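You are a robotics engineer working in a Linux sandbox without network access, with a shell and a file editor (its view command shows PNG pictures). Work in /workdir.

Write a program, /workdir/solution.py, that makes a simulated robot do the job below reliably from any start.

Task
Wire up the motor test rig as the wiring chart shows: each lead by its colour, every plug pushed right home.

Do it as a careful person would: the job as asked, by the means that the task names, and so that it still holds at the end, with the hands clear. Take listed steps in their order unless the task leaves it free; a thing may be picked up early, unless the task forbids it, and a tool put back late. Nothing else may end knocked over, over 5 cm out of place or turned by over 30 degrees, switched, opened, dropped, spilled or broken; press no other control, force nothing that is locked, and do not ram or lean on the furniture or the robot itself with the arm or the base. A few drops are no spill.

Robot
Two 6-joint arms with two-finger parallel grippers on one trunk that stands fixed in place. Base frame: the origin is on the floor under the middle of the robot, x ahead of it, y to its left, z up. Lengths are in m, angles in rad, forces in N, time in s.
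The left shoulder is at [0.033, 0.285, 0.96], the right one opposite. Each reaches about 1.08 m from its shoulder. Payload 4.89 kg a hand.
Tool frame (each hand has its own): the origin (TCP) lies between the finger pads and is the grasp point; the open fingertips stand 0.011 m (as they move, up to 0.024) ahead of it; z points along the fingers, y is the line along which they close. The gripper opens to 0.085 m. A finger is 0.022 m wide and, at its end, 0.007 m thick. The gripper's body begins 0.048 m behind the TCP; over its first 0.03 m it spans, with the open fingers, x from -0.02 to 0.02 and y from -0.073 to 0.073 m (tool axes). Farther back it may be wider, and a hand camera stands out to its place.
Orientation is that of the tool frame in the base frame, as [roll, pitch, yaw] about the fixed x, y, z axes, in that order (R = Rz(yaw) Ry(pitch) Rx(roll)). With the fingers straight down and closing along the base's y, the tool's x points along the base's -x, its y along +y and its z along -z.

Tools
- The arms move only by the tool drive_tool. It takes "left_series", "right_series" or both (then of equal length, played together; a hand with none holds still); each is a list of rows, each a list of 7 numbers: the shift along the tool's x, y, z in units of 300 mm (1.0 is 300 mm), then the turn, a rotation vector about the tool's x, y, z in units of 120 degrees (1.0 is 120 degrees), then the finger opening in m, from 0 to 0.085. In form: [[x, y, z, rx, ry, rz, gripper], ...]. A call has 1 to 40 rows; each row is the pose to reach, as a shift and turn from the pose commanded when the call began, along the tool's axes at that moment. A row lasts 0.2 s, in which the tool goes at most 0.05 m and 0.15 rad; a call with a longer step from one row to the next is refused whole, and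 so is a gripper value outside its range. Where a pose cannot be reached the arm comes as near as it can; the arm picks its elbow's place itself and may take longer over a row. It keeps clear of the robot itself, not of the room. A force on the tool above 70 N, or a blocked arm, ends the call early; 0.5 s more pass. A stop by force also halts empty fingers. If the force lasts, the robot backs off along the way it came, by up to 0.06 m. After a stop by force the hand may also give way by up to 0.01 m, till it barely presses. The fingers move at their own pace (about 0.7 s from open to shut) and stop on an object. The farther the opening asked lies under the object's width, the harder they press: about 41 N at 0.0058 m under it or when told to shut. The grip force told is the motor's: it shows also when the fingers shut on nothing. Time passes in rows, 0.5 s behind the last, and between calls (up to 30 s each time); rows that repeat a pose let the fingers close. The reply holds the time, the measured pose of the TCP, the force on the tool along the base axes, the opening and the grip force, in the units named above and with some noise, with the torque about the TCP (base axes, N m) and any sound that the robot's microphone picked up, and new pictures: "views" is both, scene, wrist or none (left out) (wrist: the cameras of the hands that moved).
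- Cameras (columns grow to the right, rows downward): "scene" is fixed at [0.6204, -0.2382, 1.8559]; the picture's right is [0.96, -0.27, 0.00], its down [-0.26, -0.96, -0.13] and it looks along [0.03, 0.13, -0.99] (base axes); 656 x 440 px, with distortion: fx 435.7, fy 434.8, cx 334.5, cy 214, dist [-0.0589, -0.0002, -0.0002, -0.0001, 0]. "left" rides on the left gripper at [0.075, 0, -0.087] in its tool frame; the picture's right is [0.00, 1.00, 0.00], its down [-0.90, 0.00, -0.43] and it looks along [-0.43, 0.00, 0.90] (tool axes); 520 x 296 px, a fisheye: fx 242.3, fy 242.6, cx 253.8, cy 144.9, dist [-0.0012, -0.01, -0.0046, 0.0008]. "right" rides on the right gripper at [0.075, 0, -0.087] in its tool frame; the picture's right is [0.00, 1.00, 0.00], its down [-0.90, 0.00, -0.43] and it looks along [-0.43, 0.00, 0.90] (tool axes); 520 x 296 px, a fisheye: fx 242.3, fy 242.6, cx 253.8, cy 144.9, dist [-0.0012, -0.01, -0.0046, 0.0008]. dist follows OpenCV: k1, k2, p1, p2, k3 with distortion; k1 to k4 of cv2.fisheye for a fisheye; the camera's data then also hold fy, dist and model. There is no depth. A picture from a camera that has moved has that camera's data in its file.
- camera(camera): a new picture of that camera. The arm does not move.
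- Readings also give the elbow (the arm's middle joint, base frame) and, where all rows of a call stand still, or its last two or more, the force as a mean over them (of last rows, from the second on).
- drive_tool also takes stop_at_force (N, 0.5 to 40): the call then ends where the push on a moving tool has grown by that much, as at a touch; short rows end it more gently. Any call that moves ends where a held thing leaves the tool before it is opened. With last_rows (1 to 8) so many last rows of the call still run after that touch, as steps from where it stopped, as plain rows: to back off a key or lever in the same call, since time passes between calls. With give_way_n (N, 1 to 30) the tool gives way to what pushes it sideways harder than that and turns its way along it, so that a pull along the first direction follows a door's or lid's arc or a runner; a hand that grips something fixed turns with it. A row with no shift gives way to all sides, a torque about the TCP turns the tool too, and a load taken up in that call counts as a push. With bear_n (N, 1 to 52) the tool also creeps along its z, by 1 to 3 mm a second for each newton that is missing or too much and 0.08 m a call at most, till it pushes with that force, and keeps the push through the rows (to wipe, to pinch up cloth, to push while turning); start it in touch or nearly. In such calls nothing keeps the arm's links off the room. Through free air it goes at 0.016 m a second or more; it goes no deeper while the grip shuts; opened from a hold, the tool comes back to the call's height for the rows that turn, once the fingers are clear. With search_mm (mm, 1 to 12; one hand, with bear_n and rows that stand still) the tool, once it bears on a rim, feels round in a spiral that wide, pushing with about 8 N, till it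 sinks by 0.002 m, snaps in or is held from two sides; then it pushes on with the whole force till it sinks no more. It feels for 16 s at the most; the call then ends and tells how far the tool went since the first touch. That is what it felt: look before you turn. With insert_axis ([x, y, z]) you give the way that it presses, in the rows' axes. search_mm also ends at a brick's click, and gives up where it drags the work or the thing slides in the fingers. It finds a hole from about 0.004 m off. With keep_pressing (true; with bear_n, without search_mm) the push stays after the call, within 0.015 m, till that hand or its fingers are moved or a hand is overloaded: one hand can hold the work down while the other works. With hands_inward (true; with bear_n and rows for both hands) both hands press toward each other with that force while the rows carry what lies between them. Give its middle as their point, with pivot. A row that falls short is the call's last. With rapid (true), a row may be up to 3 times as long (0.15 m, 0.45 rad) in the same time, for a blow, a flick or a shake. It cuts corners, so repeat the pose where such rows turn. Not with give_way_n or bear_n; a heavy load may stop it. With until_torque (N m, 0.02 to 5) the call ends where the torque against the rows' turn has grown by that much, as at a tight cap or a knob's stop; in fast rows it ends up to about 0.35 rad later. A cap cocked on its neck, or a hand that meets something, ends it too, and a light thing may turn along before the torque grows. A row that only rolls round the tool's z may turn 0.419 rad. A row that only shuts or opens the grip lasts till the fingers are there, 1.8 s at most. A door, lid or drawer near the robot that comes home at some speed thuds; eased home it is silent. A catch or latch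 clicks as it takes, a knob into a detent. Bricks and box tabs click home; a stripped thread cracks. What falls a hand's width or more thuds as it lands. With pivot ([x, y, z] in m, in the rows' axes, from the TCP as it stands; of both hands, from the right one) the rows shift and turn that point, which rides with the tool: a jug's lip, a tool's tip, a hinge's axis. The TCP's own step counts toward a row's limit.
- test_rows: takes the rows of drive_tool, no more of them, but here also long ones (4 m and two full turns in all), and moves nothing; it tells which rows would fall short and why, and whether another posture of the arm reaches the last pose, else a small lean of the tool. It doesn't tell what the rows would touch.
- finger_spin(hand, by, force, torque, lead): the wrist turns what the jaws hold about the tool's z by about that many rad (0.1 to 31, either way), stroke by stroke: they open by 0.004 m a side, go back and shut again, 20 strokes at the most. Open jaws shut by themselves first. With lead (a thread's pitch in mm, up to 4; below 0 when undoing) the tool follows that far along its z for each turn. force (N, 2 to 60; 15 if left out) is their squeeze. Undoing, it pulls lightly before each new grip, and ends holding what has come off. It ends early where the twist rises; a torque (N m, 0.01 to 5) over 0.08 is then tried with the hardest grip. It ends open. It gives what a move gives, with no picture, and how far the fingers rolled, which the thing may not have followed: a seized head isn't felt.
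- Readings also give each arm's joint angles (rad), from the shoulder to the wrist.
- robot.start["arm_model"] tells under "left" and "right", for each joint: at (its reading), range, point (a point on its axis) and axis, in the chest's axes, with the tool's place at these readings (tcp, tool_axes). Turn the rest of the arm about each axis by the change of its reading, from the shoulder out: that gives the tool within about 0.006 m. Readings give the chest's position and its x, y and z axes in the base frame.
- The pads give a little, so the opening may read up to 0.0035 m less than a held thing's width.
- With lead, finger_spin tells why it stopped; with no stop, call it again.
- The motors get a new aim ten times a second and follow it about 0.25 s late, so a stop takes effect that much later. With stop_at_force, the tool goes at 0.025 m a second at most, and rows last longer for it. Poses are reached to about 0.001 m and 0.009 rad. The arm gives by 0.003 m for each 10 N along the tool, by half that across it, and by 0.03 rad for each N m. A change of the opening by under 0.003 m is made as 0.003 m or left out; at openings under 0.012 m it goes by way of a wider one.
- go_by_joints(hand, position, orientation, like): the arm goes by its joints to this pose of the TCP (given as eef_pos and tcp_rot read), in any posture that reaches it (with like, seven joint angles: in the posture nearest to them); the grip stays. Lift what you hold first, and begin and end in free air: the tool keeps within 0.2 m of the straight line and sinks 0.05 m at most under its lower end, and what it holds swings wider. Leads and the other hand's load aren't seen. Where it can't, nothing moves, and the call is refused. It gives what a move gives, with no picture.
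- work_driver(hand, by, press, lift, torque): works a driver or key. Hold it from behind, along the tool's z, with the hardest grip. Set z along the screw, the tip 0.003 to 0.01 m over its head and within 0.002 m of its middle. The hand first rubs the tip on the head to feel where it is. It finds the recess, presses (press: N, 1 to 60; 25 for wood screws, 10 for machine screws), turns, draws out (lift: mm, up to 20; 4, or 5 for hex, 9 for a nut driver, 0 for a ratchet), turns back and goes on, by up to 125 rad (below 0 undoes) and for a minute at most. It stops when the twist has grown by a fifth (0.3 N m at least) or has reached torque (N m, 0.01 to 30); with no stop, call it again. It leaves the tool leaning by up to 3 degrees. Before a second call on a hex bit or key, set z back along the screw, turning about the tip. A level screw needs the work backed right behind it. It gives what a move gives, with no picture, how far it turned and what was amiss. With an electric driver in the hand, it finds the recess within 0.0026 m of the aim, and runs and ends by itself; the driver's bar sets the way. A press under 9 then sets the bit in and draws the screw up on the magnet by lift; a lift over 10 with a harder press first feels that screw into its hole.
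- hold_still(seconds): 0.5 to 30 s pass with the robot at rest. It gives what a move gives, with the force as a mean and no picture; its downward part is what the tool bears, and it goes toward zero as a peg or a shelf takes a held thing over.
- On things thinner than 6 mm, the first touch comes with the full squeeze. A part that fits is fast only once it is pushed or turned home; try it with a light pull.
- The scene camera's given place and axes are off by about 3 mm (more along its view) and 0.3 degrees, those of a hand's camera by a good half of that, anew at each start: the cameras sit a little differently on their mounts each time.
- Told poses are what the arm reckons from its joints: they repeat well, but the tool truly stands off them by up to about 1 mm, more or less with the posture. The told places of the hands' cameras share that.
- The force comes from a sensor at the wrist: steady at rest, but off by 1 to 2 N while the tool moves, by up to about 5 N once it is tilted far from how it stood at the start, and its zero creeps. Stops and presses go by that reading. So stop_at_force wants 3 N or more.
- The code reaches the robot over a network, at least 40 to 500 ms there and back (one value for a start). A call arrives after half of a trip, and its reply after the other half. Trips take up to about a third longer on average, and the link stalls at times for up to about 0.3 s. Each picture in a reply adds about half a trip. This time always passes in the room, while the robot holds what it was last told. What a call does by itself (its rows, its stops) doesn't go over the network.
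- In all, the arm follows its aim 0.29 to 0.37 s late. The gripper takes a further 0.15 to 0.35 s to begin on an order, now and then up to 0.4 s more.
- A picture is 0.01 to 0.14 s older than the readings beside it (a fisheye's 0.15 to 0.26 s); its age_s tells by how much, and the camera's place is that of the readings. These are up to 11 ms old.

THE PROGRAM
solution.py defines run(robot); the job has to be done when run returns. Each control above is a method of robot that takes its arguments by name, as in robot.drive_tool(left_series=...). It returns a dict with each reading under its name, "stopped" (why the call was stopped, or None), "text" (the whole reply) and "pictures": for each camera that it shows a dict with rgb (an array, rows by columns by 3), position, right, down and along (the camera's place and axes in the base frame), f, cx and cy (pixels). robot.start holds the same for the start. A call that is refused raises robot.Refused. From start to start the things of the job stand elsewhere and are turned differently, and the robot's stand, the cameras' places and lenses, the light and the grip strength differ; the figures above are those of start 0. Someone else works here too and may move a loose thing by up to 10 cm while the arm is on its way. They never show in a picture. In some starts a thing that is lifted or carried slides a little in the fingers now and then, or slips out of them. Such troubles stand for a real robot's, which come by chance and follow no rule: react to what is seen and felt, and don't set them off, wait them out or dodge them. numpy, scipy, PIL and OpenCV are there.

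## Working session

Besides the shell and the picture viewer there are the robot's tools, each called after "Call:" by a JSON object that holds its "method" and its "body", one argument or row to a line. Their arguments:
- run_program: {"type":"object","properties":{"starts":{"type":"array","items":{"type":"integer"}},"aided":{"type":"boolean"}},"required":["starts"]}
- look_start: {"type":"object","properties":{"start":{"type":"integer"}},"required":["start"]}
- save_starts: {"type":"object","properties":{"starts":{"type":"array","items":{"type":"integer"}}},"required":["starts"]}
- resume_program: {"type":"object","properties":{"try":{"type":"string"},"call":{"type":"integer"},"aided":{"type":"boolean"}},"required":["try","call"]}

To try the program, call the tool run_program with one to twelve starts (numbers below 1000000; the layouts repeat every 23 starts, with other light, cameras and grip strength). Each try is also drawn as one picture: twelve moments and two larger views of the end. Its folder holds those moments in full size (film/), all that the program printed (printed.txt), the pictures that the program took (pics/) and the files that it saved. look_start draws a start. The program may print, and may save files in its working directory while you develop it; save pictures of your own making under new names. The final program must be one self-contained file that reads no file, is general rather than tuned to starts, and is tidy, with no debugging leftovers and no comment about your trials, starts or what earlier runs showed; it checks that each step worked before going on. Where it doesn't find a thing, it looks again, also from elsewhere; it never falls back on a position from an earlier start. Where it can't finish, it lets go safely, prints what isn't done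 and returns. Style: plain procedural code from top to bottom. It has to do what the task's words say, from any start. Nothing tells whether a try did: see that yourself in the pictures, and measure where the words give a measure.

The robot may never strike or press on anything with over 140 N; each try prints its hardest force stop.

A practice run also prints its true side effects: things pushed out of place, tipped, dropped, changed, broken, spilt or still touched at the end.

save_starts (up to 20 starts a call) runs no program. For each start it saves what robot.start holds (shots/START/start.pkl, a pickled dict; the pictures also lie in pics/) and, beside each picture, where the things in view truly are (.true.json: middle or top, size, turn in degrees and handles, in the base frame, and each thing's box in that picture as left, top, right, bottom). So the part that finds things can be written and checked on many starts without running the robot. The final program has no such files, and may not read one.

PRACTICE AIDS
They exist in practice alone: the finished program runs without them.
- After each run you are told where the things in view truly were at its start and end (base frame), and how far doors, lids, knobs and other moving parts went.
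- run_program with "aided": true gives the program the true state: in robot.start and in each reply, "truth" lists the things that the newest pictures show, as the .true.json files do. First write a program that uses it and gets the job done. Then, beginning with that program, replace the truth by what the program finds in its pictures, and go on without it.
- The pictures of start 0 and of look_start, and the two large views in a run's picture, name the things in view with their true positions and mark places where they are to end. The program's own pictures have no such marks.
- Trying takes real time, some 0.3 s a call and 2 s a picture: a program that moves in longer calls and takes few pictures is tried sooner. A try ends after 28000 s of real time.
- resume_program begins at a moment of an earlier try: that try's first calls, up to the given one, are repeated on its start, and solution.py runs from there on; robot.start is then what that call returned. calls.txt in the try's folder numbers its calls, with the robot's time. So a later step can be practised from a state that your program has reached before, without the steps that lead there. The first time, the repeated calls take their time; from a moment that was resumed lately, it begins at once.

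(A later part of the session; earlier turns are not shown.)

```bash
cd /workdir && cat src/a_head.py src/b_arm.py src/c_see.py
```

```text
"""Wire up the motor test rig as its wiring chart shows.

The hand cameras find the row of sockets, the chart and the plugs. One plug at
a time is taken from above by its flat sides, carried level to its socket and
pushed home; every step is checked by sight or by feel before the next.

A plug's pose is [x, y, z, yaw, pitch] of the middle of its body; the rig's is
[x, y, z, yaw] of its leftmost socket; a tool's is (position, rotation matrix).
"""
from functools import lru_cache
from itertools import permutations, product
from types import SimpleNamespace

import cv2
import numpy as np
from scipy.optimize import least_squares
from scipy.spatial.transform import Rotation

HANDS = ('left', 'right')
SIDE = {'left': 1, 'right': -1}
UP = np.array([0.0, 0.0, 1.0])

# The rig's make: its sockets from left to right.
RING_COLOURS = ['red', 'red', 'red', 'black', 'green', 'red', 'black', 'red', 'black', 'green']
RING_PLACES = np.array([0, 0.056, 0.147, 0.203, 0.259, 0.350, 0.406, 0.491, 0.545, 0.599])
SOCKET_HEIGHT = 0.0518
BENCH_DEPTH, BENCH_SPAN = 0.285, (-0.19, 0.775)

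# The leads' make. Hues are (log red/green, log green/blue) against the bench top.
COLOURS = ['red', 'yellow', 'black', 'green', 'blue']
HUES = {'red': (1.0, -0.05), 'green': (-0.85, 0.4), 'blue': (-0.54, -0.72), 'yellow': (0.06, 1.05)}
HALF_LENGTH, HALF_WIDTH, PIN, CORD_LENGTH = 0.017, 0.007, 0.018, 0.44


def box(*spans):
    return np.array(list(product(*spans)), float)


def cone(*rings):
    return np.array([[x, r * np.cos(a), r * np.sin(a)] for x, r in rings for a in np.arange(8) * np.pi / 4])


# A plug's parts as the corners of convex solids, x along its pin.
BODY = np.array([corner + 0.0033 * np.sign(corner) * out / np.linalg.norm(out)
                 for corner in box((-0.0147, 0.014), (-0.0038, 0.0038), (-0.0038, 0.0038))
                 for out in box((0, 1), (0, 1), (0, 1))[1:]])
SLEEVE = cone((-0.017, 0.0054), (-0.031, 0.003))
NOSE = cone((0.019, 0.0035), (0.037, 0.0035))
TAIL = cone((-0.032, 0.005), (-0.046, 0.011))

WIDE, AJAR = 0.085, 0.026
LEANS = (0.25, 0.45, 0.1, 0.6)


# ---------------------------------------------------------------- geometry

def heading(yaw):
    """The level directions ahead and to the left of this yaw."""
    return np.array([np.cos(yaw), np.sin(yaw), 0.0]), np.array([-np.sin(yaw), np.cos(yaw), 0.0])


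def wrap(angle):
    return (angle + np.pi) % (2 * np.pi) - np.pi


def axes_of(yaw, pitch=0.0):
    """Columns: ahead (raised by pitch), left, up."""
    ahead, left = heading(yaw)
    c, s = np.cos(pitch), np.sin(pitch)
    return np.array([c * ahead + s * UP, left, c * UP - s * ahead]).T


def tool_axes(yaw, lean):
    """Fingers down and leaning ahead, the camera behind them."""
    return axes_of(yaw, lean) * [-1, 1, -1]


def tip_reach(width):
    """How far the fingertips stand ahead of the TCP at this opening."""
    return 0.011 + 0.013 * np.sqrt(max(0.0, 1 - (width / WIDE) ** 2))


def sockets_of(rig):
    return rig[:3] - np.outer(RING_PLACES, heading(rig[3])[1])


def before_rig(rig, along, back, up):
    """The point so far along the row of sockets, back from it and above the bench."""
    ahead, left = heading(rig[3])
    along, back, up = (np.asarray(v)[..., None] for v in (along, back, up))
    return rig[:3] - along * left - back * ahead + (up - SOCKET_HEIGHT) * UP


def from_rig(rig, points):
    """The reverse: along, back and up of these points."""
    ahead, left = heading(rig[3])
    return (rig[:3] - points) @ left, (rig[:3] - points) @ ahead, points[..., 2] - rig[2] + SOCKET_HEIGHT


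def in_socket(rig, index, depth=PIN):
    """The pose of a plug whose pin is so deep in this socket."""
    return np.r_[before_rig(rig, RING_PLACES[index], HALF_LENGTH + PIN - depth, SOCKET_HEIGHT), rig[3], 0]


def project(pic, points):
    """Base frame points to pixels of a hand camera."""
    q = (points - pic['position']) @ pic['axes'].T
    k = pic['dist']
    rho = np.hypot(q[..., 0], q[..., 1]) + 1e-12
    t = np.minimum(np.arctan2(rho, q[..., 2]), 1.6)
    t2 = t * t
    s = t * (1 + t2 * (k[0] + t2 * (k[1] + t2 * (k[2] + t2 * k[3])))) / rho
    return np.stack([pic['f'] * q[..., 0] * s + pic['cx'], pic['fy'] * q[..., 1] * s + pic['cy']], -1)


def rays(pic, pixels):
    """Pixels of a hand camera to directions in the base frame."""
    x, y = (pixels[..., 0] - pic['cx']) / pic['f'], (pixels[..., 1] - pic['cy']) / pic['fy']
    k = pic['dist']
    t = r = np.hypot(x, y) + 1e-12
    for _ in range(8):
        t2 = t * t
        t = np.minimum(r / (1 + t2 * (k[0] + t2 * (k[1] + t2 * (k[2] + t2 * k[3])))), 1.6)
    return np.stack([x / r * np.sin(t), y / r * np.sin(t), np.cos(t)], -1) @ pic['axes']


def sample(pic, image, points):
    """The image's values at a grid of points; zero outside the picture."""
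    uv = project(pic, points).astype(np.float32)
    return cv2.remap(image, uv[..., 0], uv[..., 1], cv2.INTER_LINEAR)


# ---------------------------------------------------------------- the arms

def tool_pose(w, hand):
    return np.array(w.now[hand + '_eef_pos']), Rotation.from_euler('xyz', w.now[hand + '_tcp_rot']).as_matrix()


def opening(w, hand):
    return w.now[hand + '_gripper_width']


def force(w, hand):
    mean = w.now.get(hand + '_mean force')
    return np.array(w.now[hand + '_contact_force'] if mean is None or w.now['stopped'] else mean)


def arm_pose(w, hand, joints):
    """The tool's pose and the Jacobian at these joint angles."""
    model = w.robot.start['arm_model'][hand]
    R, t = np.array(w.now['chest axes']).T, np.array(w.now['chest position'])
    points, axes = [], []
    turns = Rotation.from_rotvec(np.array(model['axis']) * (joints - model['at'])[:, None]).as_matrix()
    for point, axis, turn in zip(np.array(model['point']), model['axis'], turns):
        points.append(R @ point + t)
        axes.append(R @ axis)
        t, R = t + R @ (point - turn @ point), R @ turn
    tcp = R @ model['tcp'] + t
    return tcp, R @ np.array(model['tool_axes']).T, np.r_[np.cross(axes, tcp - points).T, np.array(axes).T]


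def ease(w, hand, pose):
    """How far the elbow is bent at this pose; 0 where it is out of reach."""
    model = w.robot.start['arm_model'][hand]
    joints = np.array(model['at'])
    low, high = np.array(model['range']).T
    for _ in range(50):
        p, R, J = arm_pose(w, hand, joints)
        error = np.r_[pose[0] - p, Rotation.from_matrix(pose[1] @ R.T).as_rotvec()]
        if np.abs(error).max() < 1e-3:
            return joints[3] if abs(joints[6]) < high[6] - 0.15 else 0.0
        change = J.T @ np.linalg.solve(J @ J.T + 1e-4 * np.eye(6), error)
        joints = np.clip(joints + change * min(1, 0.3 / np.abs(change).max()), low, high)
    return 0.0


def yaw_and_lean(R):
    return np.arctan2(-R[0, 1], R[1, 1]), np.arctan2(-R[2, 0], -R[2, 2])


def between(start, poses, step):
    """Poses a row apart. The yaw never passes through 'backwards', where the wrist's range ends."""
    out = []
    for end in poses:
        a, b = np.array(yaw_and_lean(start[1])), np.array(yaw_and_lean(end[1]))
        turn = 0.135 * min(1, step / 0.02)
        n = max(1, int(np.ceil(max(np.linalg.norm(end[0] - start[0]) / step, np.linalg.norm(b - a) / turn))))
        out += [(start[0] + (end[0] - start[0]) * t, tool_axes(*(a + (b - a) * t))) for t in np.arange(1, n) / n]
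        out.append(end)
        start = end
    return out


def drive(w, paths, grips=None, step=0.04, hold=2, **options):
    """Lead each hand through its poses. Tells whether nothing stopped it."""
    w.grip.update(grips or {})
    series = {hand: between(w.aim[hand], poses, step) for hand, poses in paths.items()}
    length = max(map(len, series.values())) + hold
    for first in range(0, length, 40):
        last = min(first + 40, length)
        rows = {}
        for hand, poses in series.items():
            p0, R0 = w.aim[hand]
            part = [poses[min(i, len(poses) - 1)] for i in range(first, last)]
            rows[hand + '_series'] = [
                [*(R0.T @ (p - p0) / 0.3).tolist(),
                 *(Rotation.from_matrix(R0.T @ R).as_rotvec() / np.radians(120)).tolist(), float(w.grip[hand])]
                for p, R in part]
            w.aim[hand] = part[-1]
        w.now = w.robot.drive_tool(**rows, **options)
        if w.now['stopped']:
            for hand in paths:
                w.aim[hand] = tool_pose(w, hand)
            return False
    return True


def move(w, hand, *poses, grip=None, **options):
    return drive(w, {hand: poses}, None if grip is None else {hand: grip}, **options)


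def shifted(pose, shift):
    return pose[0] + shift, pose[1]


def set_grip(w, hand, width):
    return move(w, hand, w.aim[hand], grip=width)


def settle(w, hand, pose):
    """After a stop the commanded pose is known only roughly: correct it by where the hand came to rest."""
    for _ in range(2):
        p, R = tool_pose(w, hand)
        if np.linalg.norm(p - pose[0]) < 0.0009 and Rotation.from_matrix(R.T @ pose[1]).magnitude() < 0.012:
            break
        w.aim[hand] = p, R
        move(w, hand, pose)


# ---------------------------------------------------------------- pictures

def look(w, hand):
    """A new picture of this hand's camera, its mount corrected, in colours relative to the bench top."""
    pic = dict(w.robot.camera(camera=hand)['pictures'][hand])
    u, _, vt = np.linalg.svd([pic['right'], pic['down'], pic['along']])
    pic['axes'] = u @ vt
    pic['tool'], pic['width'] = tool_pose(w, hand), opening(w, hand)
    pic['position'] = pic['position'] + pic['tool'][1] @ w.mount[hand]
    rgb = pic['rgb'].astype(np.float32) + 4
    rows, columns = rgb.shape[:2]
    pic['log'] = np.log(rgb / np.median(rgb[:int(0.57 * rows), columns // 6:-columns // 6].reshape(-1, 3), axis=0))
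    pic['clear'] = past_the_fingers(pic)
    return pic


def past_the_fingers(pic):
    """The pixels that show the room, not the gripper or the lens's rim."""
    mask = np.zeros(pic['rgb'].shape[:2], np.uint8)
    cv2.circle(mask, (int(pic['cx']), int(pic['cy'])), int(0.98 * pic['f']), 1, -1)
    tcp, R = pic['tool']
    gap, tip = pic['width'] / 2, tip_reach(pic['width']) - 0.001
    finger = [(0, 0), (0.008, 0), (0.015, -0.012), (0.015, -0.04), (0, -0.04)]
    link = [(0.003, -0.038), (0.033, -0.035), (0.06, -0.07), (0.003, -0.07)]
    for side in (-1, 1):
        for outline, half in ((finger, 0.011), (link, 0.016)):
            corners = np.array([(x, side * (gap + y), tip + z) for x in (-half, half) for y, z in outline])
            cv2.fillConvexPoly(mask, cv2.convexHull(project(pic, tcp + corners @ R.T).round().astype(np.int32)), 0)
    mask[-12:] = 0
    return cv2.erode(mask, np.ones((3, 3), np.uint8)) > 0


def mount_error(pics):
    """How far the camera stands off its told place, from the outline of its own open fingers."""
    pic = pics[-1]
    tcp, R = pic['tool']
    grey = np.median([p['rgb'].mean(axis=2) for p in pics], axis=0).astype(np.float32)
    edges = []
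    for side in (-1, 1):
        y = side * (pic['width'] / 2 + 0.0003)
        for a, b, out in (((0.0096, y + side * 0.002, 0.01), (0.0096, y + side * 0.0055, 0.01), (0, 0, 1)),
                          ((0.006, y, 0.01), (-0.008, y, 0.01), (0, 0, 1)),
                          ((-0.0118, y, 0.006), (-0.0118, y, -0.016), (-1, 0, 0))):
            edges += [(p, np.subtract(b, a), out) for p in np.linspace(a, b, 6)]
    points, alongs, outs = np.array(edges).transpose(1, 0, 2)

    def pixels(p, mm):
        return project(pic, tcp + (p - mm / 1000) @ R.T)

    mm = np.zeros(3)
    for reach in (10, 4, 3):
        uv = pixels(points, mm)
        t = pixels(points + 0.05 * alongs, mm) - uv
        n = np.c_[-t[:, 1], t[:, 0]] / np.linalg.norm(t, axis=1)[:, None]
        n *= np.sign(np.sum(n * (pixels(points + 0.001 * outs, mm) - uv), axis=1))[:, None]
        s = np.arange(-reach, reach + 0.01, 0.25)
        q = (uv[:, None] + s[None, :, None] * n[:, None]).astype(np.float32)
        profiles = cv2.remap(grey, q[..., 0], q[..., 1], cv2.INTER_CUBIC)
        slope = np.gradient(cv2.GaussianBlur(profiles, (0, 1), 2), axis=1)
        weight = np.clip(slope - 0.6 * slope.max(axis=1, keepdims=True), 0, None) + 1e-9
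        seen = uv + n * (weight @ s / weight.sum(axis=1))[:, None]
        mm = least_squares(lambda x: np.r_[np.sum((pixels(points, x) - seen) * n, axis=1), 0.15 * x],
                           mm, loss='cauchy', f_scale=0.5).x
    return mm / 1000


def hues_of(pic, blur):
    logs = cv2.GaussianBlur(pic['log'], (0, 0), blur)
    return logs[..., 0] - logs[..., 1], logs[..., 1] - logs[..., 2], logs.max(axis=2)


def shares(pic):
    """For each lead, how much each pixel looks like it, from 0 to 1."""
    if 'shares' not in pic:
        rg, gb, light = hues_of(pic, 0.6)
        out = {}
        for colour, hue in HUES.items():
            size = np.hypot(*hue)
            along, across = (rg * hue[0] + gb * hue[1]) / size, np.abs(rg * hue[1] - gb * hue[0]) / size
            out[colour] = (np.clip(along / (0.85 * size), 0, 1)
                           * np.clip(1.6 - across / (0.07 + 0.3 * np.abs(along)), 0, 1))
        around = cv2.morphologyEx(light, cv2.MORPH_CLOSE, cv2.getStructuringElement(cv2.MORPH_ELLIPSE, (37, 37)))
        out['black'] = (np.clip((0.8 - np.exp(light - around)) / 0.36, 0, 1)
                        * np.clip((0.42 - np.hypot(rg + 0.05, gb + 0.17)) / 0.15, 0, 1))
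        pic['shares'] = {colour: share.astype(np.float32) for colour, share in out.items()}
    return pic['shares']


# ---------------------------------------------------------------- the rig

def ring_blobs(pic):
    rg, gb, _ = hues_of(pic, 0.8)
    out = {}
    for colour, mask in (('red', rg > 0.4), ('green', (rg < -0.3) & (gb > 0.05))):
        _, _, stats, middles = cv2.connectedComponentsWithStats((mask & pic['clear']).astype(np.uint8))
        out[colour] = middles[(stats[:, 4] >= 8) & (stats[:, 4] <= 900)]
    return out


def guess_rig(pics):
    """Take each two red spots for each two red sockets, and keep the pose that explains most spots."""
    blobs = [ring_blobs(pic) for pic in pics]
    reds = [place for place, colour in zip(RING_PLACES, RING_COLOURS) if colour == 'red']
    best, best_score = None, 6
    for pic, spots in zip(pics, blobs):
        downs = [d / -d[2] for d in rays(pic, spots['red']) if d[2] < -0.1]
        for d1, d2 in [(d1, d2) for d1 in downs for d2 in downs if d1[1] > d2[1]]:
            yaw = np.arctan2(d2[0] - d1[0], d1[1] - d2[1])
            for a, b in [(a, b) for a in reds for b in reds if a < b and abs(yaw) < 0.7]:
                drop = (b - a) / np.linalg.norm(d1 - d2)
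                rig = np.r_[pic['position'] + drop * d1 + a * heading(yaw)[1], yaw]
                score = sum(max(0, 1 - (np.linalg.norm(found[colour] - uv, axis=1).min() / 5) ** 2)
                            for other, found in zip(pics, blobs)
                            for uv, colour in zip(project(other, sockets_of(rig)), RING_COLOURS)
                            if len(found.get(colour, ())))
                if score > best_score:
                    best, best_score = rig, score
    return best


def find_ring(pic, near, yaw):
    """The pixel of the middle of the socket ring near this point, or None."""
    cell, n, k = 0.0005, 36, 24
    g = np.arange(-n, n + 1) * cell
    left = heading(yaw)[1]
    grid = near + g[None, :, None] * left + g[:, None, None] * UP
    if sample(pic, pic['clear'].astype(np.float32), grid).min() < 0.5:
        return None
    patch = sample(pic, np.exp(pic['log']), grid)
    r = np.hypot(g[None], g[:, None])
    face = np.median(patch[(r > 0.012) & (r < 0.016)], axis=0)
    ink = np.median(patch[(r > 0.003) & (r < 0.007)], axis=0) - face
    share = np.clip((patch - face) @ ink / max(ink @ ink, 0.01), -0.2, 1.2).astype(np.float32)
    r = r[n - k:n + k + 1, n - k:n + k + 1]
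    rim = np.where((r > 0.006) & (r < 0.012), np.clip((0.009 - r) / 0.001, -1, 1), 0)
    rim = np.where(rim > 0, rim / rim[rim > 0].sum(), rim / -rim[rim < 0].sum()).astype(np.float32)
    score = cv2.matchTemplate(share, rim, cv2.TM_CCORR)
    j, i = np.unravel_index(np.argmax(score), score.shape)
    if score[j, i] < 0.4 or min(i, j) == 0 or max(i, j) == len(score) - 1:
        return None
    across, up = [at - (n - k) + 0.5 * (a - c) / min(a - 2 * b + c, -1e-9)
                  for at, (a, b, c) in ((i, score[j, i - 1:i + 2]), (j, score[j - 1:j + 2, i]))]
    return project(pic, near + cell * (across * left + up * UP))


def fit_rig(pics, rig):
    """The rig's pose that best explains the rings in these pictures, or None."""
    ahead, left = heading(rig[3])
    for _ in range(2):
        seen = [(pic, i, find_ring(pic, socket, rig[3])) for pic in pics for i, socket in enumerate(sockets_of(rig))
                if abs((socket - pic['position']) @ left) < 1.1 * (socket - pic['position']) @ ahead]
        seen = [s for s in seen if s[2] is not None]
        if len({i for _, i, _ in seen}) < 4:
            return None
        fit = least_squares(lambda x: np.concatenate([project(pic, sockets_of(x)[i]) - uv for pic, i, uv in seen]),
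                            rig, loss='soft_l1', f_scale=0.5)
        rig = fit.x
    return rig if np.median(np.abs(fit.fun)) < 1 else None
```

```bash
cd /workdir && cat src/d_plug.py src/e_plan.py
```

```text
# ---------------------------------------------------------------- the plugs

def placed(plug, part):
    return plug[:3] + part @ axes_of(*plug[3:]).T


def outside_by(pic, corners, pixels):
    """How many pixels these lie outside the outline of a convex solid."""
    uv = cv2.convexHull(project(pic, corners).astype(np.float32))[:, 0].astype(float)
    t = np.roll(uv, -1, axis=0) - uv
    n = np.c_[t[:, 1], -t[:, 0]] / (np.linalg.norm(t, axis=1)[:, None] + 1e-9)
    return (n @ pixels.T - np.sum(n * uv, axis=1)[:, None]).max(axis=0)


def off_plug(pic, plug, pixels):
    return np.minimum(outside_by(pic, placed(plug, BODY), pixels), outside_by(pic, placed(plug, SLEEVE), pixels))


def plug_pixels(pic, colour, plug, margin):
    """The pixels round a plug, their share of its colour, and their weight (low where another lead covers them)."""
    rows, columns = pic['clear'].shape
    scale = pic['f'] / np.linalg.norm(plug[:3] - pic['position'])
    u, v = project(pic, plug[:3])
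    r = 1.3 * scale * (0.035 + margin)
    us, vs = np.meshgrid(np.arange(max(0, int(u - r)), min(columns, int(u + r))),
                         np.arange(max(0, int(v - r)), min(rows, int(v + r))))
    pixels = np.c_[us.ravel(), vs.ravel()][pic['clear'][vs.ravel(), us.ravel()]]
    off = off_plug(pic, plug, pixels)
    ends = np.minimum(outside_by(pic, placed(plug, NOSE), pixels), outside_by(pic, placed(plug, TAIL), pixels))
    pixels = pixels[(off < margin * scale + 1.5) & ((ends > 0.5) | (off < 0) | (margin > 0.01))]
    at = pixels[:, 1], pixels[:, 0]
    other = np.max([shares(pic)[c][at] for c in HUES if c != colour], axis=0)
    return pixels, shares(pic)[colour][at], np.clip(1.3 - 2 * other, 0.15, 1)


def fit_plug(pics, colour, guess, spread):
    """The plug's pose whose outline fits these pictures, and the overlap in each.

    spread: how far it may lie from the guess, along its own axes and in yaw and pitch.
    """
    unit = np.diag([0.001, 0.001, 0.001, 0.03, 0.03])
    prior = 0.7 * np.diag(unit) / spread
    unit[:3, :3] *= 0
    unit[:3, :3] += 0.001 * axes_of(guess[3]).T
    x = np.zeros(5)
    for margin, soft in ((0.007, 1.2), (0.005, 0.65)):
        views = [(pic, *plug_pixels(pic, colour, guess + x @ unit, margin)) for pic in pics]

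        def drawn(x, pic, pixels):
            return 0.5 - 0.5 * np.tanh(off_plug(pic, guess + x @ unit, pixels) / (2 * soft))

        def misfit(x):
            return np.concatenate([(drawn(x, pic, pixels) - share) * weight
                                   for pic, pixels, share, weight in views] + [prior * x])

        def slopes(x):
            here = misfit(x)
            return np.array([(misfit(x + 0.05 * e) - here) / 0.05 for e in np.eye(5)]).T

        x = x + least_squares(lambda d: misfit(x + d), np.zeros(5), lambda d: slopes(x + d),
                              max_nfev=12, ftol=1e-3, x_scale=3.0).x
    overlaps = [np.minimum(drawn(x, pic, pixels), share) @ weight
                / max(np.maximum(drawn(x, pic, pixels), share) @ weight, 50)
                for pic, pixels, share, weight in views]
    return guess + x @ unit, min(overlaps)


def hide(pic, rig, plugged):
    """A copy of the picture in which the rig and the plugs in these sockets count as unseen."""
    mask = pic['clear'].astype(np.uint8)
    solids = [before_rig(rig, *box((along, along + 0.033), (-0.1, 0.002), (0.012, 0.08)).T)
              for along in -0.03 + 0.033 * np.arange(20)]
    solids += [placed(in_socket(rig, i), box((-0.033, 0.02), (-0.0095, 0.0095), (-0.0095, 0.0095))) for i in plugged]
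    for corners in solids:
        cv2.fillConvexPoly(mask, cv2.convexHull(project(pic, corners).round().astype(np.int32)), 0)
    return dict(pic, shares=shares(pic), clear=mask > 0)


def plug_at(pic, colour, place):
    """The lying plug that best explains the blot at this place, and its overlap."""
    pixels, share, weight = plug_pixels(pic, colour, np.r_[place, 0, 0], 0.025)
    trials = [np.r_[place + shift * heading(yaw)[0], yaw, 0]
              for yaw in np.arange(-12, 12) * np.pi / 12 for shift in (-0.004, 0.002, 0.008)]
    trials.sort(key=lambda t: -(share - 0.5) * weight @ (off_plug(pic, t, pixels) < 0))
    other_way = next(t for t in trials if np.cos(t[3] - trials[0][3]) < 0)
    fits = [fit_plug([pic], colour, t, [0.02, 0.02, 0.0003, 1, 0.01]) for t in (trials[0], other_way)]
    return max(fits, key=lambda fit: fit[1])


def bench_grid(rig, cell, up):
    return before_rig(rig, *np.meshgrid(np.arange(*BENCH_SPAN, cell), np.arange(-0.1, BENCH_DEPTH, cell)), up)


def find_plugs(pic, colour, rig):
    """The loose plugs of this colour in a picture, as (pose, overlap)."""
    cell = 0.002
    grid = bench_grid(rig, cell, HALF_WIDTH)
    own = sample(pic, shares(pic)[colour] * pic['clear'], grid) > 0.5
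    covered = sample(pic, lead_share(pic), grid) > 0.4
    seen = own | covered & (cv2.morphologyEx(own.astype(np.uint8), cv2.MORPH_CLOSE, np.ones((5, 5))) > 0)
    sight = pic['position'] - grid
    seen &= np.linalg.norm(sight, axis=2) < 1.8 * sight[..., 2]
    depth = cell * cv2.GaussianBlur(cv2.distanceTransform(seen.astype(np.uint8), cv2.DIST_L2, 5), (0, 0), 2.5)
    peaks = (depth > 0.003) & (depth < 0.014) & (depth >= cv2.dilate(depth, np.ones((11, 11))))
    fits = [plug_at(pic, colour, place) for place in grid[peaks][np.argsort(-depth[peaks])][:5]]
    return [(plug, overlap) for plug, overlap in fits if overlap > 0.6]


def loose_plugs(pics, colour, rig):
    """The loose plugs of this colour in these pictures, the plainest first."""
    plugs = []
    for plug, _ in sorted((f for pic in pics for f in find_plugs(pic, colour, rig)), key=lambda f: -f[1]):
        if all(np.linalg.norm(plug[:3] - p[:3]) > 0.014 for p in plugs):
            plugs.append(np.r_[plug[:3], wrap(plug[3]), 0])
    return plugs


def gap_at(pic, colour, rig, index):
    """How far the plug in this socket stands out from home; None if there is none."""
    pic = hide(pic, rig, [])
    fits = [fit_plug([pic], colour, in_socket(rig, index, PIN - gap), [0.01, 0.0007, 0.0001, 0.04, 0.005])
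            for gap in (0.0, 0.008)]
    plug, overlap = max(fits, key=lambda fit: fit[1])
    return from_rig(rig, plug[:3])[1] - HALF_LENGTH if overlap > 0.6 else None


# ---------------------------------------------------------------- what is in the way

def lead_share(pic, but=None):
    return np.max([share for colour, share in shares(pic).items() if colour != but], axis=0)


def in_all(pics, images, points):
    """Which points show in these images, in every picture that sees them and in one at least."""
    seen = np.array([sample(pic, pic['clear'].astype(np.float32), points) > 0.9 for pic in pics])
    shown = np.array([sample(pic, image, points) > 0.35 for pic, image in zip(pics, images)])
    return np.all(shown | ~seen, axis=0) & np.any(seen, axis=0)


def cords_near(pics, colour, plug):
    """The points that other cords take up round a plug: along it, across it, and above the bench.

    The first picture is the one taken from straight behind the plug.
    """
    points = box(np.arange(-0.05, 0.0601, 0.0025), np.arange(-0.0225, 0.0226, 0.0025), np.arange(0.002, 0.05, 0.004))
    grid = placed(plug, points - HALF_WIDTH * UP).reshape(19, -1, 3)
    taken = in_all(pics, [lead_share(pic) for pic in pics], grid).ravel()
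    foreign = in_all(pics[:1], [lead_share(pics[0], colour)], grid).ravel()
    return points[taken & ((np.abs(points[:, 1]) > 0.011) | foreign & (points[:, 0] < 0.018))]


def clear_of_rig(w, pose, width):
    """Whether the gripper can come straight down to this pose past the rig and the plugs in it."""
    behind = np.arange(0, 0.13, 0.006)
    thick = np.interp(behind, [0.033, 0.036, 0.1, 0.102], [0.011, 0.018, 0.02, 0.04])
    broad = np.minimum(width / 2 + np.interp(behind, [0, 0.012, 0.033, 0.036, 0.07], [0.008, 0.015, 0.015, 0.033, 0.06]),
                       0.075)
    points = np.concatenate([box(np.linspace(-x, x, 5), np.linspace(-y, y, 13), [tip_reach(width) - z])
                             for x, y, z in zip(thick, broad, behind)])
    along, back, up = from_rig(w.rig, pose[0] + points @ pose[1].T)
    rig = (along > -0.06) & (along < RING_PLACES[-1] + 0.05) & (
        (back < 0.017) & (up < 0.017) | (back < 0.004) & (up < 0.084) | (back < -0.02) & (up < 0.13))
    plugs = [(np.abs(along - RING_PLACES[i]) < 0.011) & (back < 0.052) & (up < SOCKET_HEIGHT + 0.011) for i in w.plugged]
    return not np.any([rig, *plugs])


# ---------------------------------------------------------------- the order of work

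def cord_between(one, other):
    """Roughly how a lead lies between two plugs."""
    t = np.linspace(0, 1, 60)[:, None]
    a, b = (placed(plug, np.array([[0.017, 0, 0], [-0.031, 0, 0], [-1.031, 0, 0]])) for plug in (one, other))
    apart = b[1] - a[1]
    splay = apart / np.linalg.norm(apart) * max(0.0, 0.5 - 2 * np.linalg.norm(apart))
    for size in np.arange(0.02, 0.32, 0.01):
        curve = ((1 - t) ** 3 * a[1] + 3 * t * (1 - t) ** 2 * (a[1] + size * (a[2] - a[1] - splay))
                 + 3 * t * t * (1 - t) * (b[1] + size * (b[2] - b[1] + splay)) + t ** 3 * b[1])
        if np.linalg.norm(np.diff(curve, axis=0), axis=1).sum() > CORD_LENGTH:
            break
    return np.r_[np.linspace(a[0], a[1], 6), curve, np.linspace(b[1], b[0], 6)]


def pair_up(w, loose):
    """A loose plug for each open socket, so that no lead's ends cross."""
    plugs = {}
    for colour, found in loose.items():
        sockets = [i for i in open_sockets(w) if w.wiring[i] == colour]
        found = sorted(found[:len(sockets)], key=lambda plug: from_rig(w.rig, plug[:3])[0])
        if len(found) == len(sockets):
            plugs.update(zip(sockets, found))
    return plugs


def next_socket(w, plugs):
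    """The socket to fill first, in the order that lays the fewest cords over plugs still to be taken."""
    mate = {i: j for i, j in permutations(range(len(w.wiring)), 2) if w.wiring[i] == w.wiring[j]}

    def end(i, done):
        return plugs[i] if i in plugs and not done else in_socket(w.rig, i)

    @lru_cache(None)
    def covers(i, done, mate_done, j):
        cord = cord_between(end(i, done), end(mate[i], mate_done))
        return np.exp(-(np.linalg.norm((cord - plugs[j][:3])[:, :2], axis=1).min() / 0.03) ** 2)

    def cost(j, left):
        passes = mate[j] in left and (from_rig(w.rig, plugs[mate[j]][:3])[0] - RING_PLACES[j]) * (mate[j] - j) < 0.03
        return 0.3 * passes + sum(covers(i, i not in left, mate[i] not in left, j) for i in mate
                                  if i < mate[i] and j not in (i, mate[i]) and not {i, mate[i]} <= left)

    @lru_cache(None)
    def best(left):
        return min(((cost(j, left) + best(left - {j})[0], j) for j in left), default=(0, None))

    return best(frozenset(plugs))[1]


def open_sockets(w):
    return [i for i in range(len(w.wiring)) if i not in w.plugged]
```

```bash
cd /workdir && cat src/f_job.py src/z_dev.py
```

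```text
# ---------------------------------------------------------------- looking round

def facing_rig(w, along, back, up, lean):
    return before_rig(w.rig, along, back, up), tool_axes(w.rig[3], lean)


def raised(w, hand, up=0.16):
    """The hand's pose, lifted to this height above the bench if it is lower."""
    pose = w.aim[hand]
    return shifted(pose, max(0, up - from_rig(w.rig, pose[0])[2]) * UP)


def look_along_rig(w):
    pics = {hand: [] for hand in HANDS}
    for alongs in ((0.05, 0.39), (0.21, 0.55)):
        drive(w, {hand: [facing_rig(w, along, 0.07, 0.13, 0.45)] for hand, along in zip(HANDS, alongs)})
        for hand in HANDS:
            pics[hand].append(look(w, hand))
    return pics


def locate_rig(w):
    """Find the rig, and measure it with each hand's own camera."""
    for x, y, z, lean in ((0.66, 0.2, 1.0, 0.55), (0.55, 0.3, 1.1, 0.6), (0.72, 0.17, 1.02, 0.3)):
        drive(w, {hand: [(np.array([x, SIDE[hand] * y, z]), tool_axes(0, lean))] for hand in HANDS})
        far = {hand: look(w, hand) for hand in HANDS}
        w.rig = guess_rig(list(far.values()))
        if w.rig is None:
            continue
        near = look_along_rig(w)
        for hand in HANDS:
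            error = mount_error([far[hand], *near[hand]])
            w.mount[hand] += error
            for pic in (far[hand], *near[hand]):
                pic['position'] = pic['position'] + pic['tool'][1] @ error
            rough = fit_rig([far[hand]], w.rig)
            w.rigs[hand] = fit_rig(near[hand], w.rig if rough is None else rough)
        if all(rig is not None for rig in w.rigs.values()):
            w.rig = np.mean(list(w.rigs.values()), axis=0)
            return True
    return False


def survey(w, turn):
    """Both hands' pictures of the bench from above; each turn has its own places."""
    apart, back, up, lean = ((0.2, 0.13, 0.27, -0.1), (0.3, 0.2, 0.24, 0.05), (0.14, 0.08, 0.24, -0.1))[turn % 3]
    drive(w, {hand: [raised(w, hand), facing_rig(w, 0.3 - SIDE[hand] * apart, back, up, lean)] for hand in HANDS},
          {hand: WIDE for hand in HANDS})
    return [hide(look(w, hand), w.rig, w.plugged) for hand in HANDS]


# ---------------------------------------------------------------- taking a plug

def grasp_pose(w, hand, plug, lean, along=0.0):
    """The tool's pose with its fingertips just over the bench, on both sides of this plug."""
    R = tool_axes(plug[3], lean)
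    bench = w.rigs[hand][2] - SOCKET_HEIGHT
    tip = np.r_[plug[:2], bench + 0.0012 + 0.011 * abs(np.sin(lean))] + (along - 0.002) * heading(plug[3])[0]
    return tip - tip_reach(2 * HALF_WIDTH) * R[:, 2], R


def can_reach(w, hand, pose):
    return ease(w, hand, pose) > 0.4


def way_in(w, hand, plug, cords, leans, entries):
    """The lean, and how far ahead of the plug's middle the fingers find room to come down; or None."""
    for lean in leans:
        if abs(plug[3]) > 1.9 or not can_reach(w, hand, grasp_pose(w, hand, plug, lean)):
            continue
        for entry in entries:
            x = cords[:, 0] + 0.002 - entry
            if np.sum((x < 0.012) & (x > -0.012 - cords[:, 2] * np.tan(lean))) < 3 and all(
                    clear_of_rig(w, grasp_pose(w, hand, plug, lean, along), AJAR) for along in (entry, -0.008)):
                return lean, entry
    return None


def stand_aside(w, hand):
    """The other hand's path out of this one's way."""
    other = HANDS[hand == 'left']
    return {other: [facing_rig(w, 0.3 - SIDE[other] * 0.42, 0.27, 0.32, 0)]}


def come_down(w, hand, pose):
    move(w, hand, shifted(pose, 0.03 * UP), shifted(pose, 0.016 * UP), step=0.02, hold=0)
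    return move(w, hand, pose, step=0.003, stop_at_force=7)


def go_up(w, hand):
    set_grip(w, hand, AJAR)
    move(w, hand, raised(w, hand, 0.1))


def take(w, hand, colour, plug, leans, pics):
    """Take this plug by its sides. Tells 'held', 'blocked' or 'missed'."""
    above = grasp_pose(w, hand, plug, LEANS[0])
    drive(w, {hand: [shifted(above, 0.1 * UP)], **stand_aside(w, hand)}, {hand: AJAR})
    high = hide(look(w, hand), w.rig, w.plugged)
    seen, overlap = fit_plug([high], colour, plug, [0.01, 0.01, 0.001, 0.3, 0.01])
    report(w, 'high', hand, colour, seen, overlap)
    if overlap < 0.55 or np.linalg.norm(seen[:3] - plug[:3]) > 0.008:
        return 'missed'
    plug = np.r_[seen[:2], w.rigs[hand][2] - SOCKET_HEIGHT + HALF_WIDTH, seen[3], 0]
    way = way_in(w, hand, plug, cords_near([high, *pics], colour, plug), leans, np.arange(0, 0.041, 0.004))
    note('way', way, len(cords_near([high, *pics], colour, plug)))
    if way is None:
        return 'blocked'
    lean, entry = way
    if not come_down(w, hand, grasp_pose(w, hand, plug, lean, entry)):
        go_up(w, hand)
        return 'missed'
    if entry:
        move(w, hand, *(grasp_pose(w, hand, plug, lean, along) for along in (-0.008, 0)), step=0.006)
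    low = look(w, hand)
    seen, overlap = fit_plug([low], colour, plug, [0.01, 0.01, 0.0001, 0.3, 0.003])
    report(w, 'down', hand, colour, seen, overlap)
    off = axes_of(plug[3]).T @ (seen[:3] - plug[:3])
    top = placed(seen, box(np.linspace(-0.011, 0.007, 10), (-0.004, 0, 0.004), [HALF_WIDTH]))
    crossed = in_all([low], [lead_share(low, colour)], top[None]).sum() > 2
    note('off', off.round(4), crossed)
    if overlap < 0.5 or abs(off[0]) > 0.004 or abs(off[1]) > 0.005 or crossed:
        go_up(w, hand)
        return 'blocked' if crossed else 'missed'
    set_grip(w, hand, 0)
    if not holds_plug(w, hand):
        go_up(w, hand)
        return 'blocked'
    p, R = tool_pose(w, hand)
    w.held = R.T @ (seen[:3] - p) * [1, 0, 1], yaw_and_lean(R)[1]
    return 'held'


def holds_plug(w, hand):
    return abs(opening(w, hand) - 2 * HALF_WIDTH) < 0.0009


def tool_for(w, plug):
    """The tool's pose that puts the held plug at this pose."""
    offset, lean = w.held
    R = tool_axes(plug[3], lean)
    return plug[:3] - R @ offset, R


def held_plug(w, hand):
    p, R = tool_pose(w, hand)
    yaw, lean = yaw_and_lean(R)
    return np.r_[p + R @ w.held[0], yaw, lean - w.held[1]]


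# ---------------------------------------------------------------- plugging in

def depth(w, hand):
    """How deep the held plug's pin stands behind the rig's face."""
    return HALF_LENGTH + PIN - from_rig(w.rigs[hand], held_plug(w, hand)[:3])[1]


def push(w, hand, to, newtons):
    """Push the held plug straight on to this depth, or till it resists so much."""
    way = (to - depth(w, hand)) * heading(w.rigs[hand][3])[0]
    free = move(w, hand, shifted(w.aim[hand], way), step=0.0015, stop_at_force=newtons)
    note('push', to, newtons, free, 'depth', round(depth(w, hand) * 1000, 1), force(w, hand).round(1))
    return free


def carry(w, hand, colour, index):
    """Draw the held plug out from under other cords, and bring it before its socket."""
    rig, start = w.rigs[hand], w.aim[hand]
    out = heading(yaw_and_lean(start[1])[0])[0] + heading(rig[3])[0]
    drawn = shifted(start, 0.002 * UP - 0.03 * out / np.linalg.norm(out))
    move(w, hand, drawn, shifted(drawn, 0.085 * UP), step=0.02, hold=0)
    far, near = (tool_for(w, in_socket(rig, index, d)) for d in (-0.045, -0.012))
    move(w, hand, shifted(far, 0.04 * UP), step=0.03, hold=0)
    move(w, hand, near, step=0.015)
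    settle(w, hand, near)
    report(w, 'front', hand, colour, *fit_plug([look(w, hand)], colour, held_plug(w, hand), [0.01, 0.001, 0.0002, 0.02, 0.005]))
    return holds_plug(w, hand)


def feel_in(w, hand):
    """Get the pin's tip into the socket before it."""
    push(w, hand, 0.007, 10)
    if -0.004 < depth(w, hand) < 0.003:
        axis = w.aim[hand][1].T @ heading(w.rigs[hand][3])[0]
        move(w, hand, w.aim[hand], bear_n=10, search_mm=5, insert_axis=axis.tolist())
        w.aim[hand] = tool_pose(w, hand)
        note('searched', round(depth(w, hand) * 1000, 1), force(w, hand).round(1))
    return depth(w, hand) >= 0.003


def let_go_at_rig(w, hand):
    set_grip(w, hand, AJAR)
    move(w, hand, shifted(w.aim[hand], 0.06 * UP), step=0.02)


def push_home(w, hand, index):
    """Push the held plug home, let go, and look; take it and push again while it stands out."""
    rig, colour = w.rigs[hand], w.wiring[index]
    for _ in range(3):
        push(w, hand, PIN + 0.012, 28)
        let_go_at_rig(w, hand)
        gap = gap_at(look(w, hand), colour, rig, index)
        report(w, f'gap {gap}', hand, colour, in_socket(rig, index), 0)
        if gap is None or gap < 0.002:
            return gap is not None
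        grip_at_rig(w, hand, index, gap)
    let_go_at_rig(w, hand)
    return True


def grip_at_rig(w, hand, index, gap):
    """Take a plug that stands out of its socket by this gap."""
    lean = LEANS[0]
    w.held = tool_axes(0, lean).T @ [0.002, 0, 0.002] + [0, 0, tip_reach(2 * HALF_WIDTH)], lean
    pose = tool_for(w, in_socket(w.rigs[hand], index, PIN - gap))
    move(w, hand, shifted(pose, 0.05 * UP), grip=AJAR)
    settle(w, hand, shifted(pose, 0.05 * UP))
    come_down(w, hand, pose)
    set_grip(w, hand, 0)


# ---------------------------------------------------------------- making room

def good_places(w, pics, index, points):
    """How well a loose plug for this socket would lie at these points: clear of other cords and near the socket."""
    cell = 0.004
    grid = bench_grid(w.rig, cell, 0.003)
    taken = np.any([in_all([pic], [lead_share(pic, w.wiring[index])], grid) for pic in pics], axis=0)
    room = cell * cv2.distanceTransform((~taken).astype(np.uint8), cv2.DIST_L2, 5)
    along, back, _ = from_rig(w.rig, points)
    at = [np.clip((v / cell).astype(int), 0, n - 1) for v, n in zip((back + 0.1, along - BENCH_SPAN[0]), room.shape)]
    return np.minimum(room[at[0], at[1]], 0.035) - 0.15 * np.hypot(along - RING_PLACES[index], back - 0.13)


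def stretch(w, index, points):
    """How far these points lie from the lead's plugged end; 0 while it has none."""
    ends = [in_socket(w.rig, i, -0.015)[:3] for i in w.plugged if w.wiring[i] == w.wiring[index]]
    return np.max([np.linalg.norm(points - end, axis=-1) for end in ends] + [0 * points[..., 0]], axis=0)


def put_down(w, hand, index, pics):
    """Lay the held plug on a free place of the bench."""
    rig, lean = w.rigs[hand], w.held[1]
    places = before_rig(rig, *box(RING_PLACES[index] + np.arange(-0.1, 0.101, 0.01), np.arange(0.1, 0.2, 0.01), [0]).T)
    score = good_places(w, pics, index, places) - (stretch(w, index, places) > 0.36)
    poses = (grasp_pose(w, hand, np.r_[place, rig[3], 0], lean) for place in places[np.argsort(-score)])
    pose = next(pose for pose in poses if can_reach(w, hand, pose))
    back = shifted(w.aim[hand], -0.03 * heading(rig[3])[0])
    move(w, hand, back, shifted(back, 0.03 * UP), shifted(pose, 0.06 * UP), step=0.02, hold=0)
    come_down(w, hand, shifted(pose, 0.002 * UP))
    go_up(w, hand)


def cord_places(w, pics, colour):
    """Poses along the stretches of this lead's cord that lie on the bench."""
    cell = 0.002
    grid = bench_grid(w.rig, cell, 0.003)
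    own = in_all(pics, [shares(pic)[colour] for pic in pics], grid)
    smooth = cv2.GaussianBlur(own.astype(np.float32), (0, 0), 2)
    back, along = np.gradient(smooth)
    bb, ba, aa = (cv2.GaussianBlur(v, (0, 0), 3) for v in (back * back, back * along, along * along))
    straight = np.hypot(aa - bb, 2 * ba) > 0.75 * (aa + bb)
    middle = own & straight & (smooth < 0.7) & (smooth > 0.85 * cv2.dilate(smooth, np.ones((3, 3))))
    yaw = w.rig[3] - 0.5 * np.arctan2(2 * ba, aa - bb)
    return np.c_[grid[middle] + (HALF_WIDTH - 0.003) * UP, yaw[middle], 0 * yaw[middle]]


def draw_out(w, index, plug, pics):
    """Pull a plug that cannot be taken where it lies to a better place, by its cord."""
    colour = w.wiring[index]
    holds = cord_places(w, pics, colour)
    far = np.linalg.norm(holds[:, :3] - plug[:3], axis=1)
    for k in [k for k in np.argsort(far + w.luck.uniform(0, 0.01, len(far))) if 0.045 < far[k] < 0.2][::4]:
        hold = holds[k]
        cords = cords_near(pics, colour, hold)
        ways = [(hand, way_in(w, hand, hold, cords, (0.0, 0.25, 0.45), [0])) for hand in HANDS]
        ways = [(hand, way[0]) for hand, way in ways if way]
        ends = hold[:3] + np.array([r * heading(a)[0] for r in (0.05, 0.08) for a in np.arange(24) * np.pi / 12])
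        taut = np.linalg.norm(plug[:3] - ends, axis=1)
        score = good_places(w, pics, index, ends + (plug[:3] - ends) * (far[k] / taut)[:, None])
        back = from_rig(w.rig, ends)[1]
        fit = (taut > far[k] + 0.04) & (back > 0.09) & (back < BENCH_DEPTH) & (
            stretch(w, index, ends) <= max(stretch(w, index, hold[:3]), CORD_LENGTH - 0.04 - far[k]))
        for end in ends[fit][np.argsort(-score[fit])]:
            for hand, lean in sorted(ways, key=lambda way: way[1]):
                start, stop = (grasp_pose(w, hand, np.r_[p, hold[3:]], lean) for p in (hold[:3], end))
                if can_reach(w, hand, stop):
                    note('tug', hand, lean, hold.round(3), end.round(3))
                    drive(w, {hand: [raised(w, hand), shifted(start, 0.1 * UP)], **stand_aside(w, hand)}, {hand: AJAR})
                    if come_down(w, hand, start):
                        set_grip(w, hand, 0)
                        note('cord', opening(w, hand))
                        move(w, hand, shifted(stop, 0.004 * UP), step=0.005, stop_at_force=8)
                    go_up(w, hand)
                    return True
    return False


# ---------------------------------------------------------------- the job

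def connect(w, index, plug, pics):
    """One try at bringing this plug into this socket."""
    colour = w.wiring[index]

    def at_socket(hand, lean):
        return facing_rig(w, RING_PLACES[index], 0.022, 0.072, lean)

    hand = max(HANDS, key=lambda h: min(ease(w, h, grasp_pose(w, h, plug, LEANS[0])), ease(w, h, at_socket(h, LEANS[0]))))
    leans = [lean for lean in LEANS if can_reach(w, hand, at_socket(hand, lean))]
    result = 'blocked'
    if way_in(w, hand, plug, np.zeros((0, 3)), leans, [0]):
        result = take(w, hand, colour, plug, leans, pics)
    note('take', result)
    if result == 'blocked':
        draw_out(w, index, plug, pics)
    elif result == 'held':
        if not (carry(w, hand, colour, index) and feel_in(w, hand)):
            put_down(w, hand, index, pics)
        elif push_home(w, hand, index):
            w.plugged.add(index)


def run(robot):
    w = SimpleNamespace(robot=robot, now=robot.start, rig=None, rigs={}, held=None, plugged=set(),
                        grip={hand: WIDE for hand in HANDS}, mount={hand: np.zeros(3) for hand in HANDS},
                        luck=np.random.default_rng(0))
    w.aim = {hand: tool_pose(w, hand) for hand in HANDS}
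    locate_rig(w)
    note('rig', w.rigs, w.mount)
    w.wiring = ['yellow', 'red', 'red', 'black', 'green', 'yellow', 'blue', 'blue', 'black', 'green']
    turn = 0
    for _ in range(ROUNDS):
        if not open_sockets(w):
            break
        pics = survey(w, turn)
        loose = {colour: loose_plugs(pics, colour, w.rig) for colour in {w.wiring[i] for i in open_sockets(w)}}
        plugs = pair_up(w, loose)
        index = next_socket(w, plugs)
        note('ROUND', _, 'socket', index, 'missing', set(open_sockets(w)) - set(plugs), {c: len(v) for c, v in loose.items()})
        if index is None:
            turn += 1
            continue
        connect(w, index, plugs[index], pics)
    survey(w, 0)


import pickle, time, traceback
ROUNDS = 16
_look, _run, _drive = look, run, drive
DEV = SimpleNamespace(n=0, truth=[], log=None, t=time.time())
np.set_printoptions(suppress=True, linewidth=250)


def note(*a):
    if DEV.log is None: DEV.log = open('log.txt', 'w')
    print(*a, file=DEV.log, flush=True)


class Tap:
    def __init__(self, robot):
        self.r, self.start, self.Refused, self.calls = robot, robot.start, robot.Refused, 0
    def __getattr__(self, name):
        def call(**kw):
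            out = getattr(self.r, name)(**kw)
            self.calls += 1
            if name == 'camera': DEV.truth = out.get('truth') or []
            extra = [l for l in out['text'].split('\n') if any(k in l for k in ('sound', 'heard', 'click', 'thud', 'short', 'microphone'))]
            if extra: note('      TEXT', extra)
            return out
        return call


def drive(w, paths, grips=None, **kw):
    want = {h: p[-1] for h, p in paths.items()}
    ok = _drive(w, paths, grips, **kw)
    text = f"      c{w.robot.calls} t{w.now['clock']:.1f}"
    for h in paths:
        p, R = tool_pose(w, h)
        text += f" {h[0]} {p.round(3)} e{((p - want[h][0]) * 1000).round(1)} r{(Rotation.from_matrix(R @ want[h][1].T).as_rotvec() * 1000).round(0)} F{force(w, h).round(0)} w{opening(w, h):.4f}"
    note(text, '' if ok else w.now['stopped'][:90])
    return ok


def true_plugs(colour=None):
    out = []
    for t in DEV.truth:
        if t['name'].endswith('plug') and (colour is None or t['name'].startswith(colour)):
            yaw = np.radians(t.get('yaw', 0) + 90); pitch = np.radians(90 - t.get('tilt', 90))
            out.append(np.r_[t['centre'] - 0.009 * axes_of(yaw, pitch)[:, 0], yaw, pitch])
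    return out


def look(w, hand):
    pic = _look(w, hand)
    DEV.n += 1
    pickle.dump(dict({k: v for k, v in pic.items() if k not in ('log', 'clear')}, truth=DEV.truth, hand=hand, clock=w.now['clock'],
                     rig=w.rig, rigs=w.rigs, plugged=set(w.plugged), held=w.held, call=w.robot.calls), open(f'p{DEV.n:03d}.pkl', 'wb'))
    return pic


def report(w, tag, hand, colour, plug, overlap):
    text = f"  p{DEV.n:03d} {tag} {hand[0]} {colour} {np.round(plug, 3)} ov {overlap:.2f}"
    T = true_plugs(colour)
    if T:
        t = min(T, key=lambda t: np.linalg.norm(t[:3] - plug[:3]))
        err = lambda p: np.r_[axes_of(t[3]).T @ (p[:3] - t[:3]) * 1000, np.degrees(wrap(p[3:] - t[3:]))].round(1)
        text += f' err {err(plug)}'
        if tag == 'front': text += f' held-err {err(held_plug(w, hand))}'
    note(text)


def run(robot):
    try:
        _run(Tap(robot))
    except Exception:
        note(traceback.format_exc()); print(traceback.format_exc()[-600:])
    note('real time', round(time.time() - DEV.t))
```

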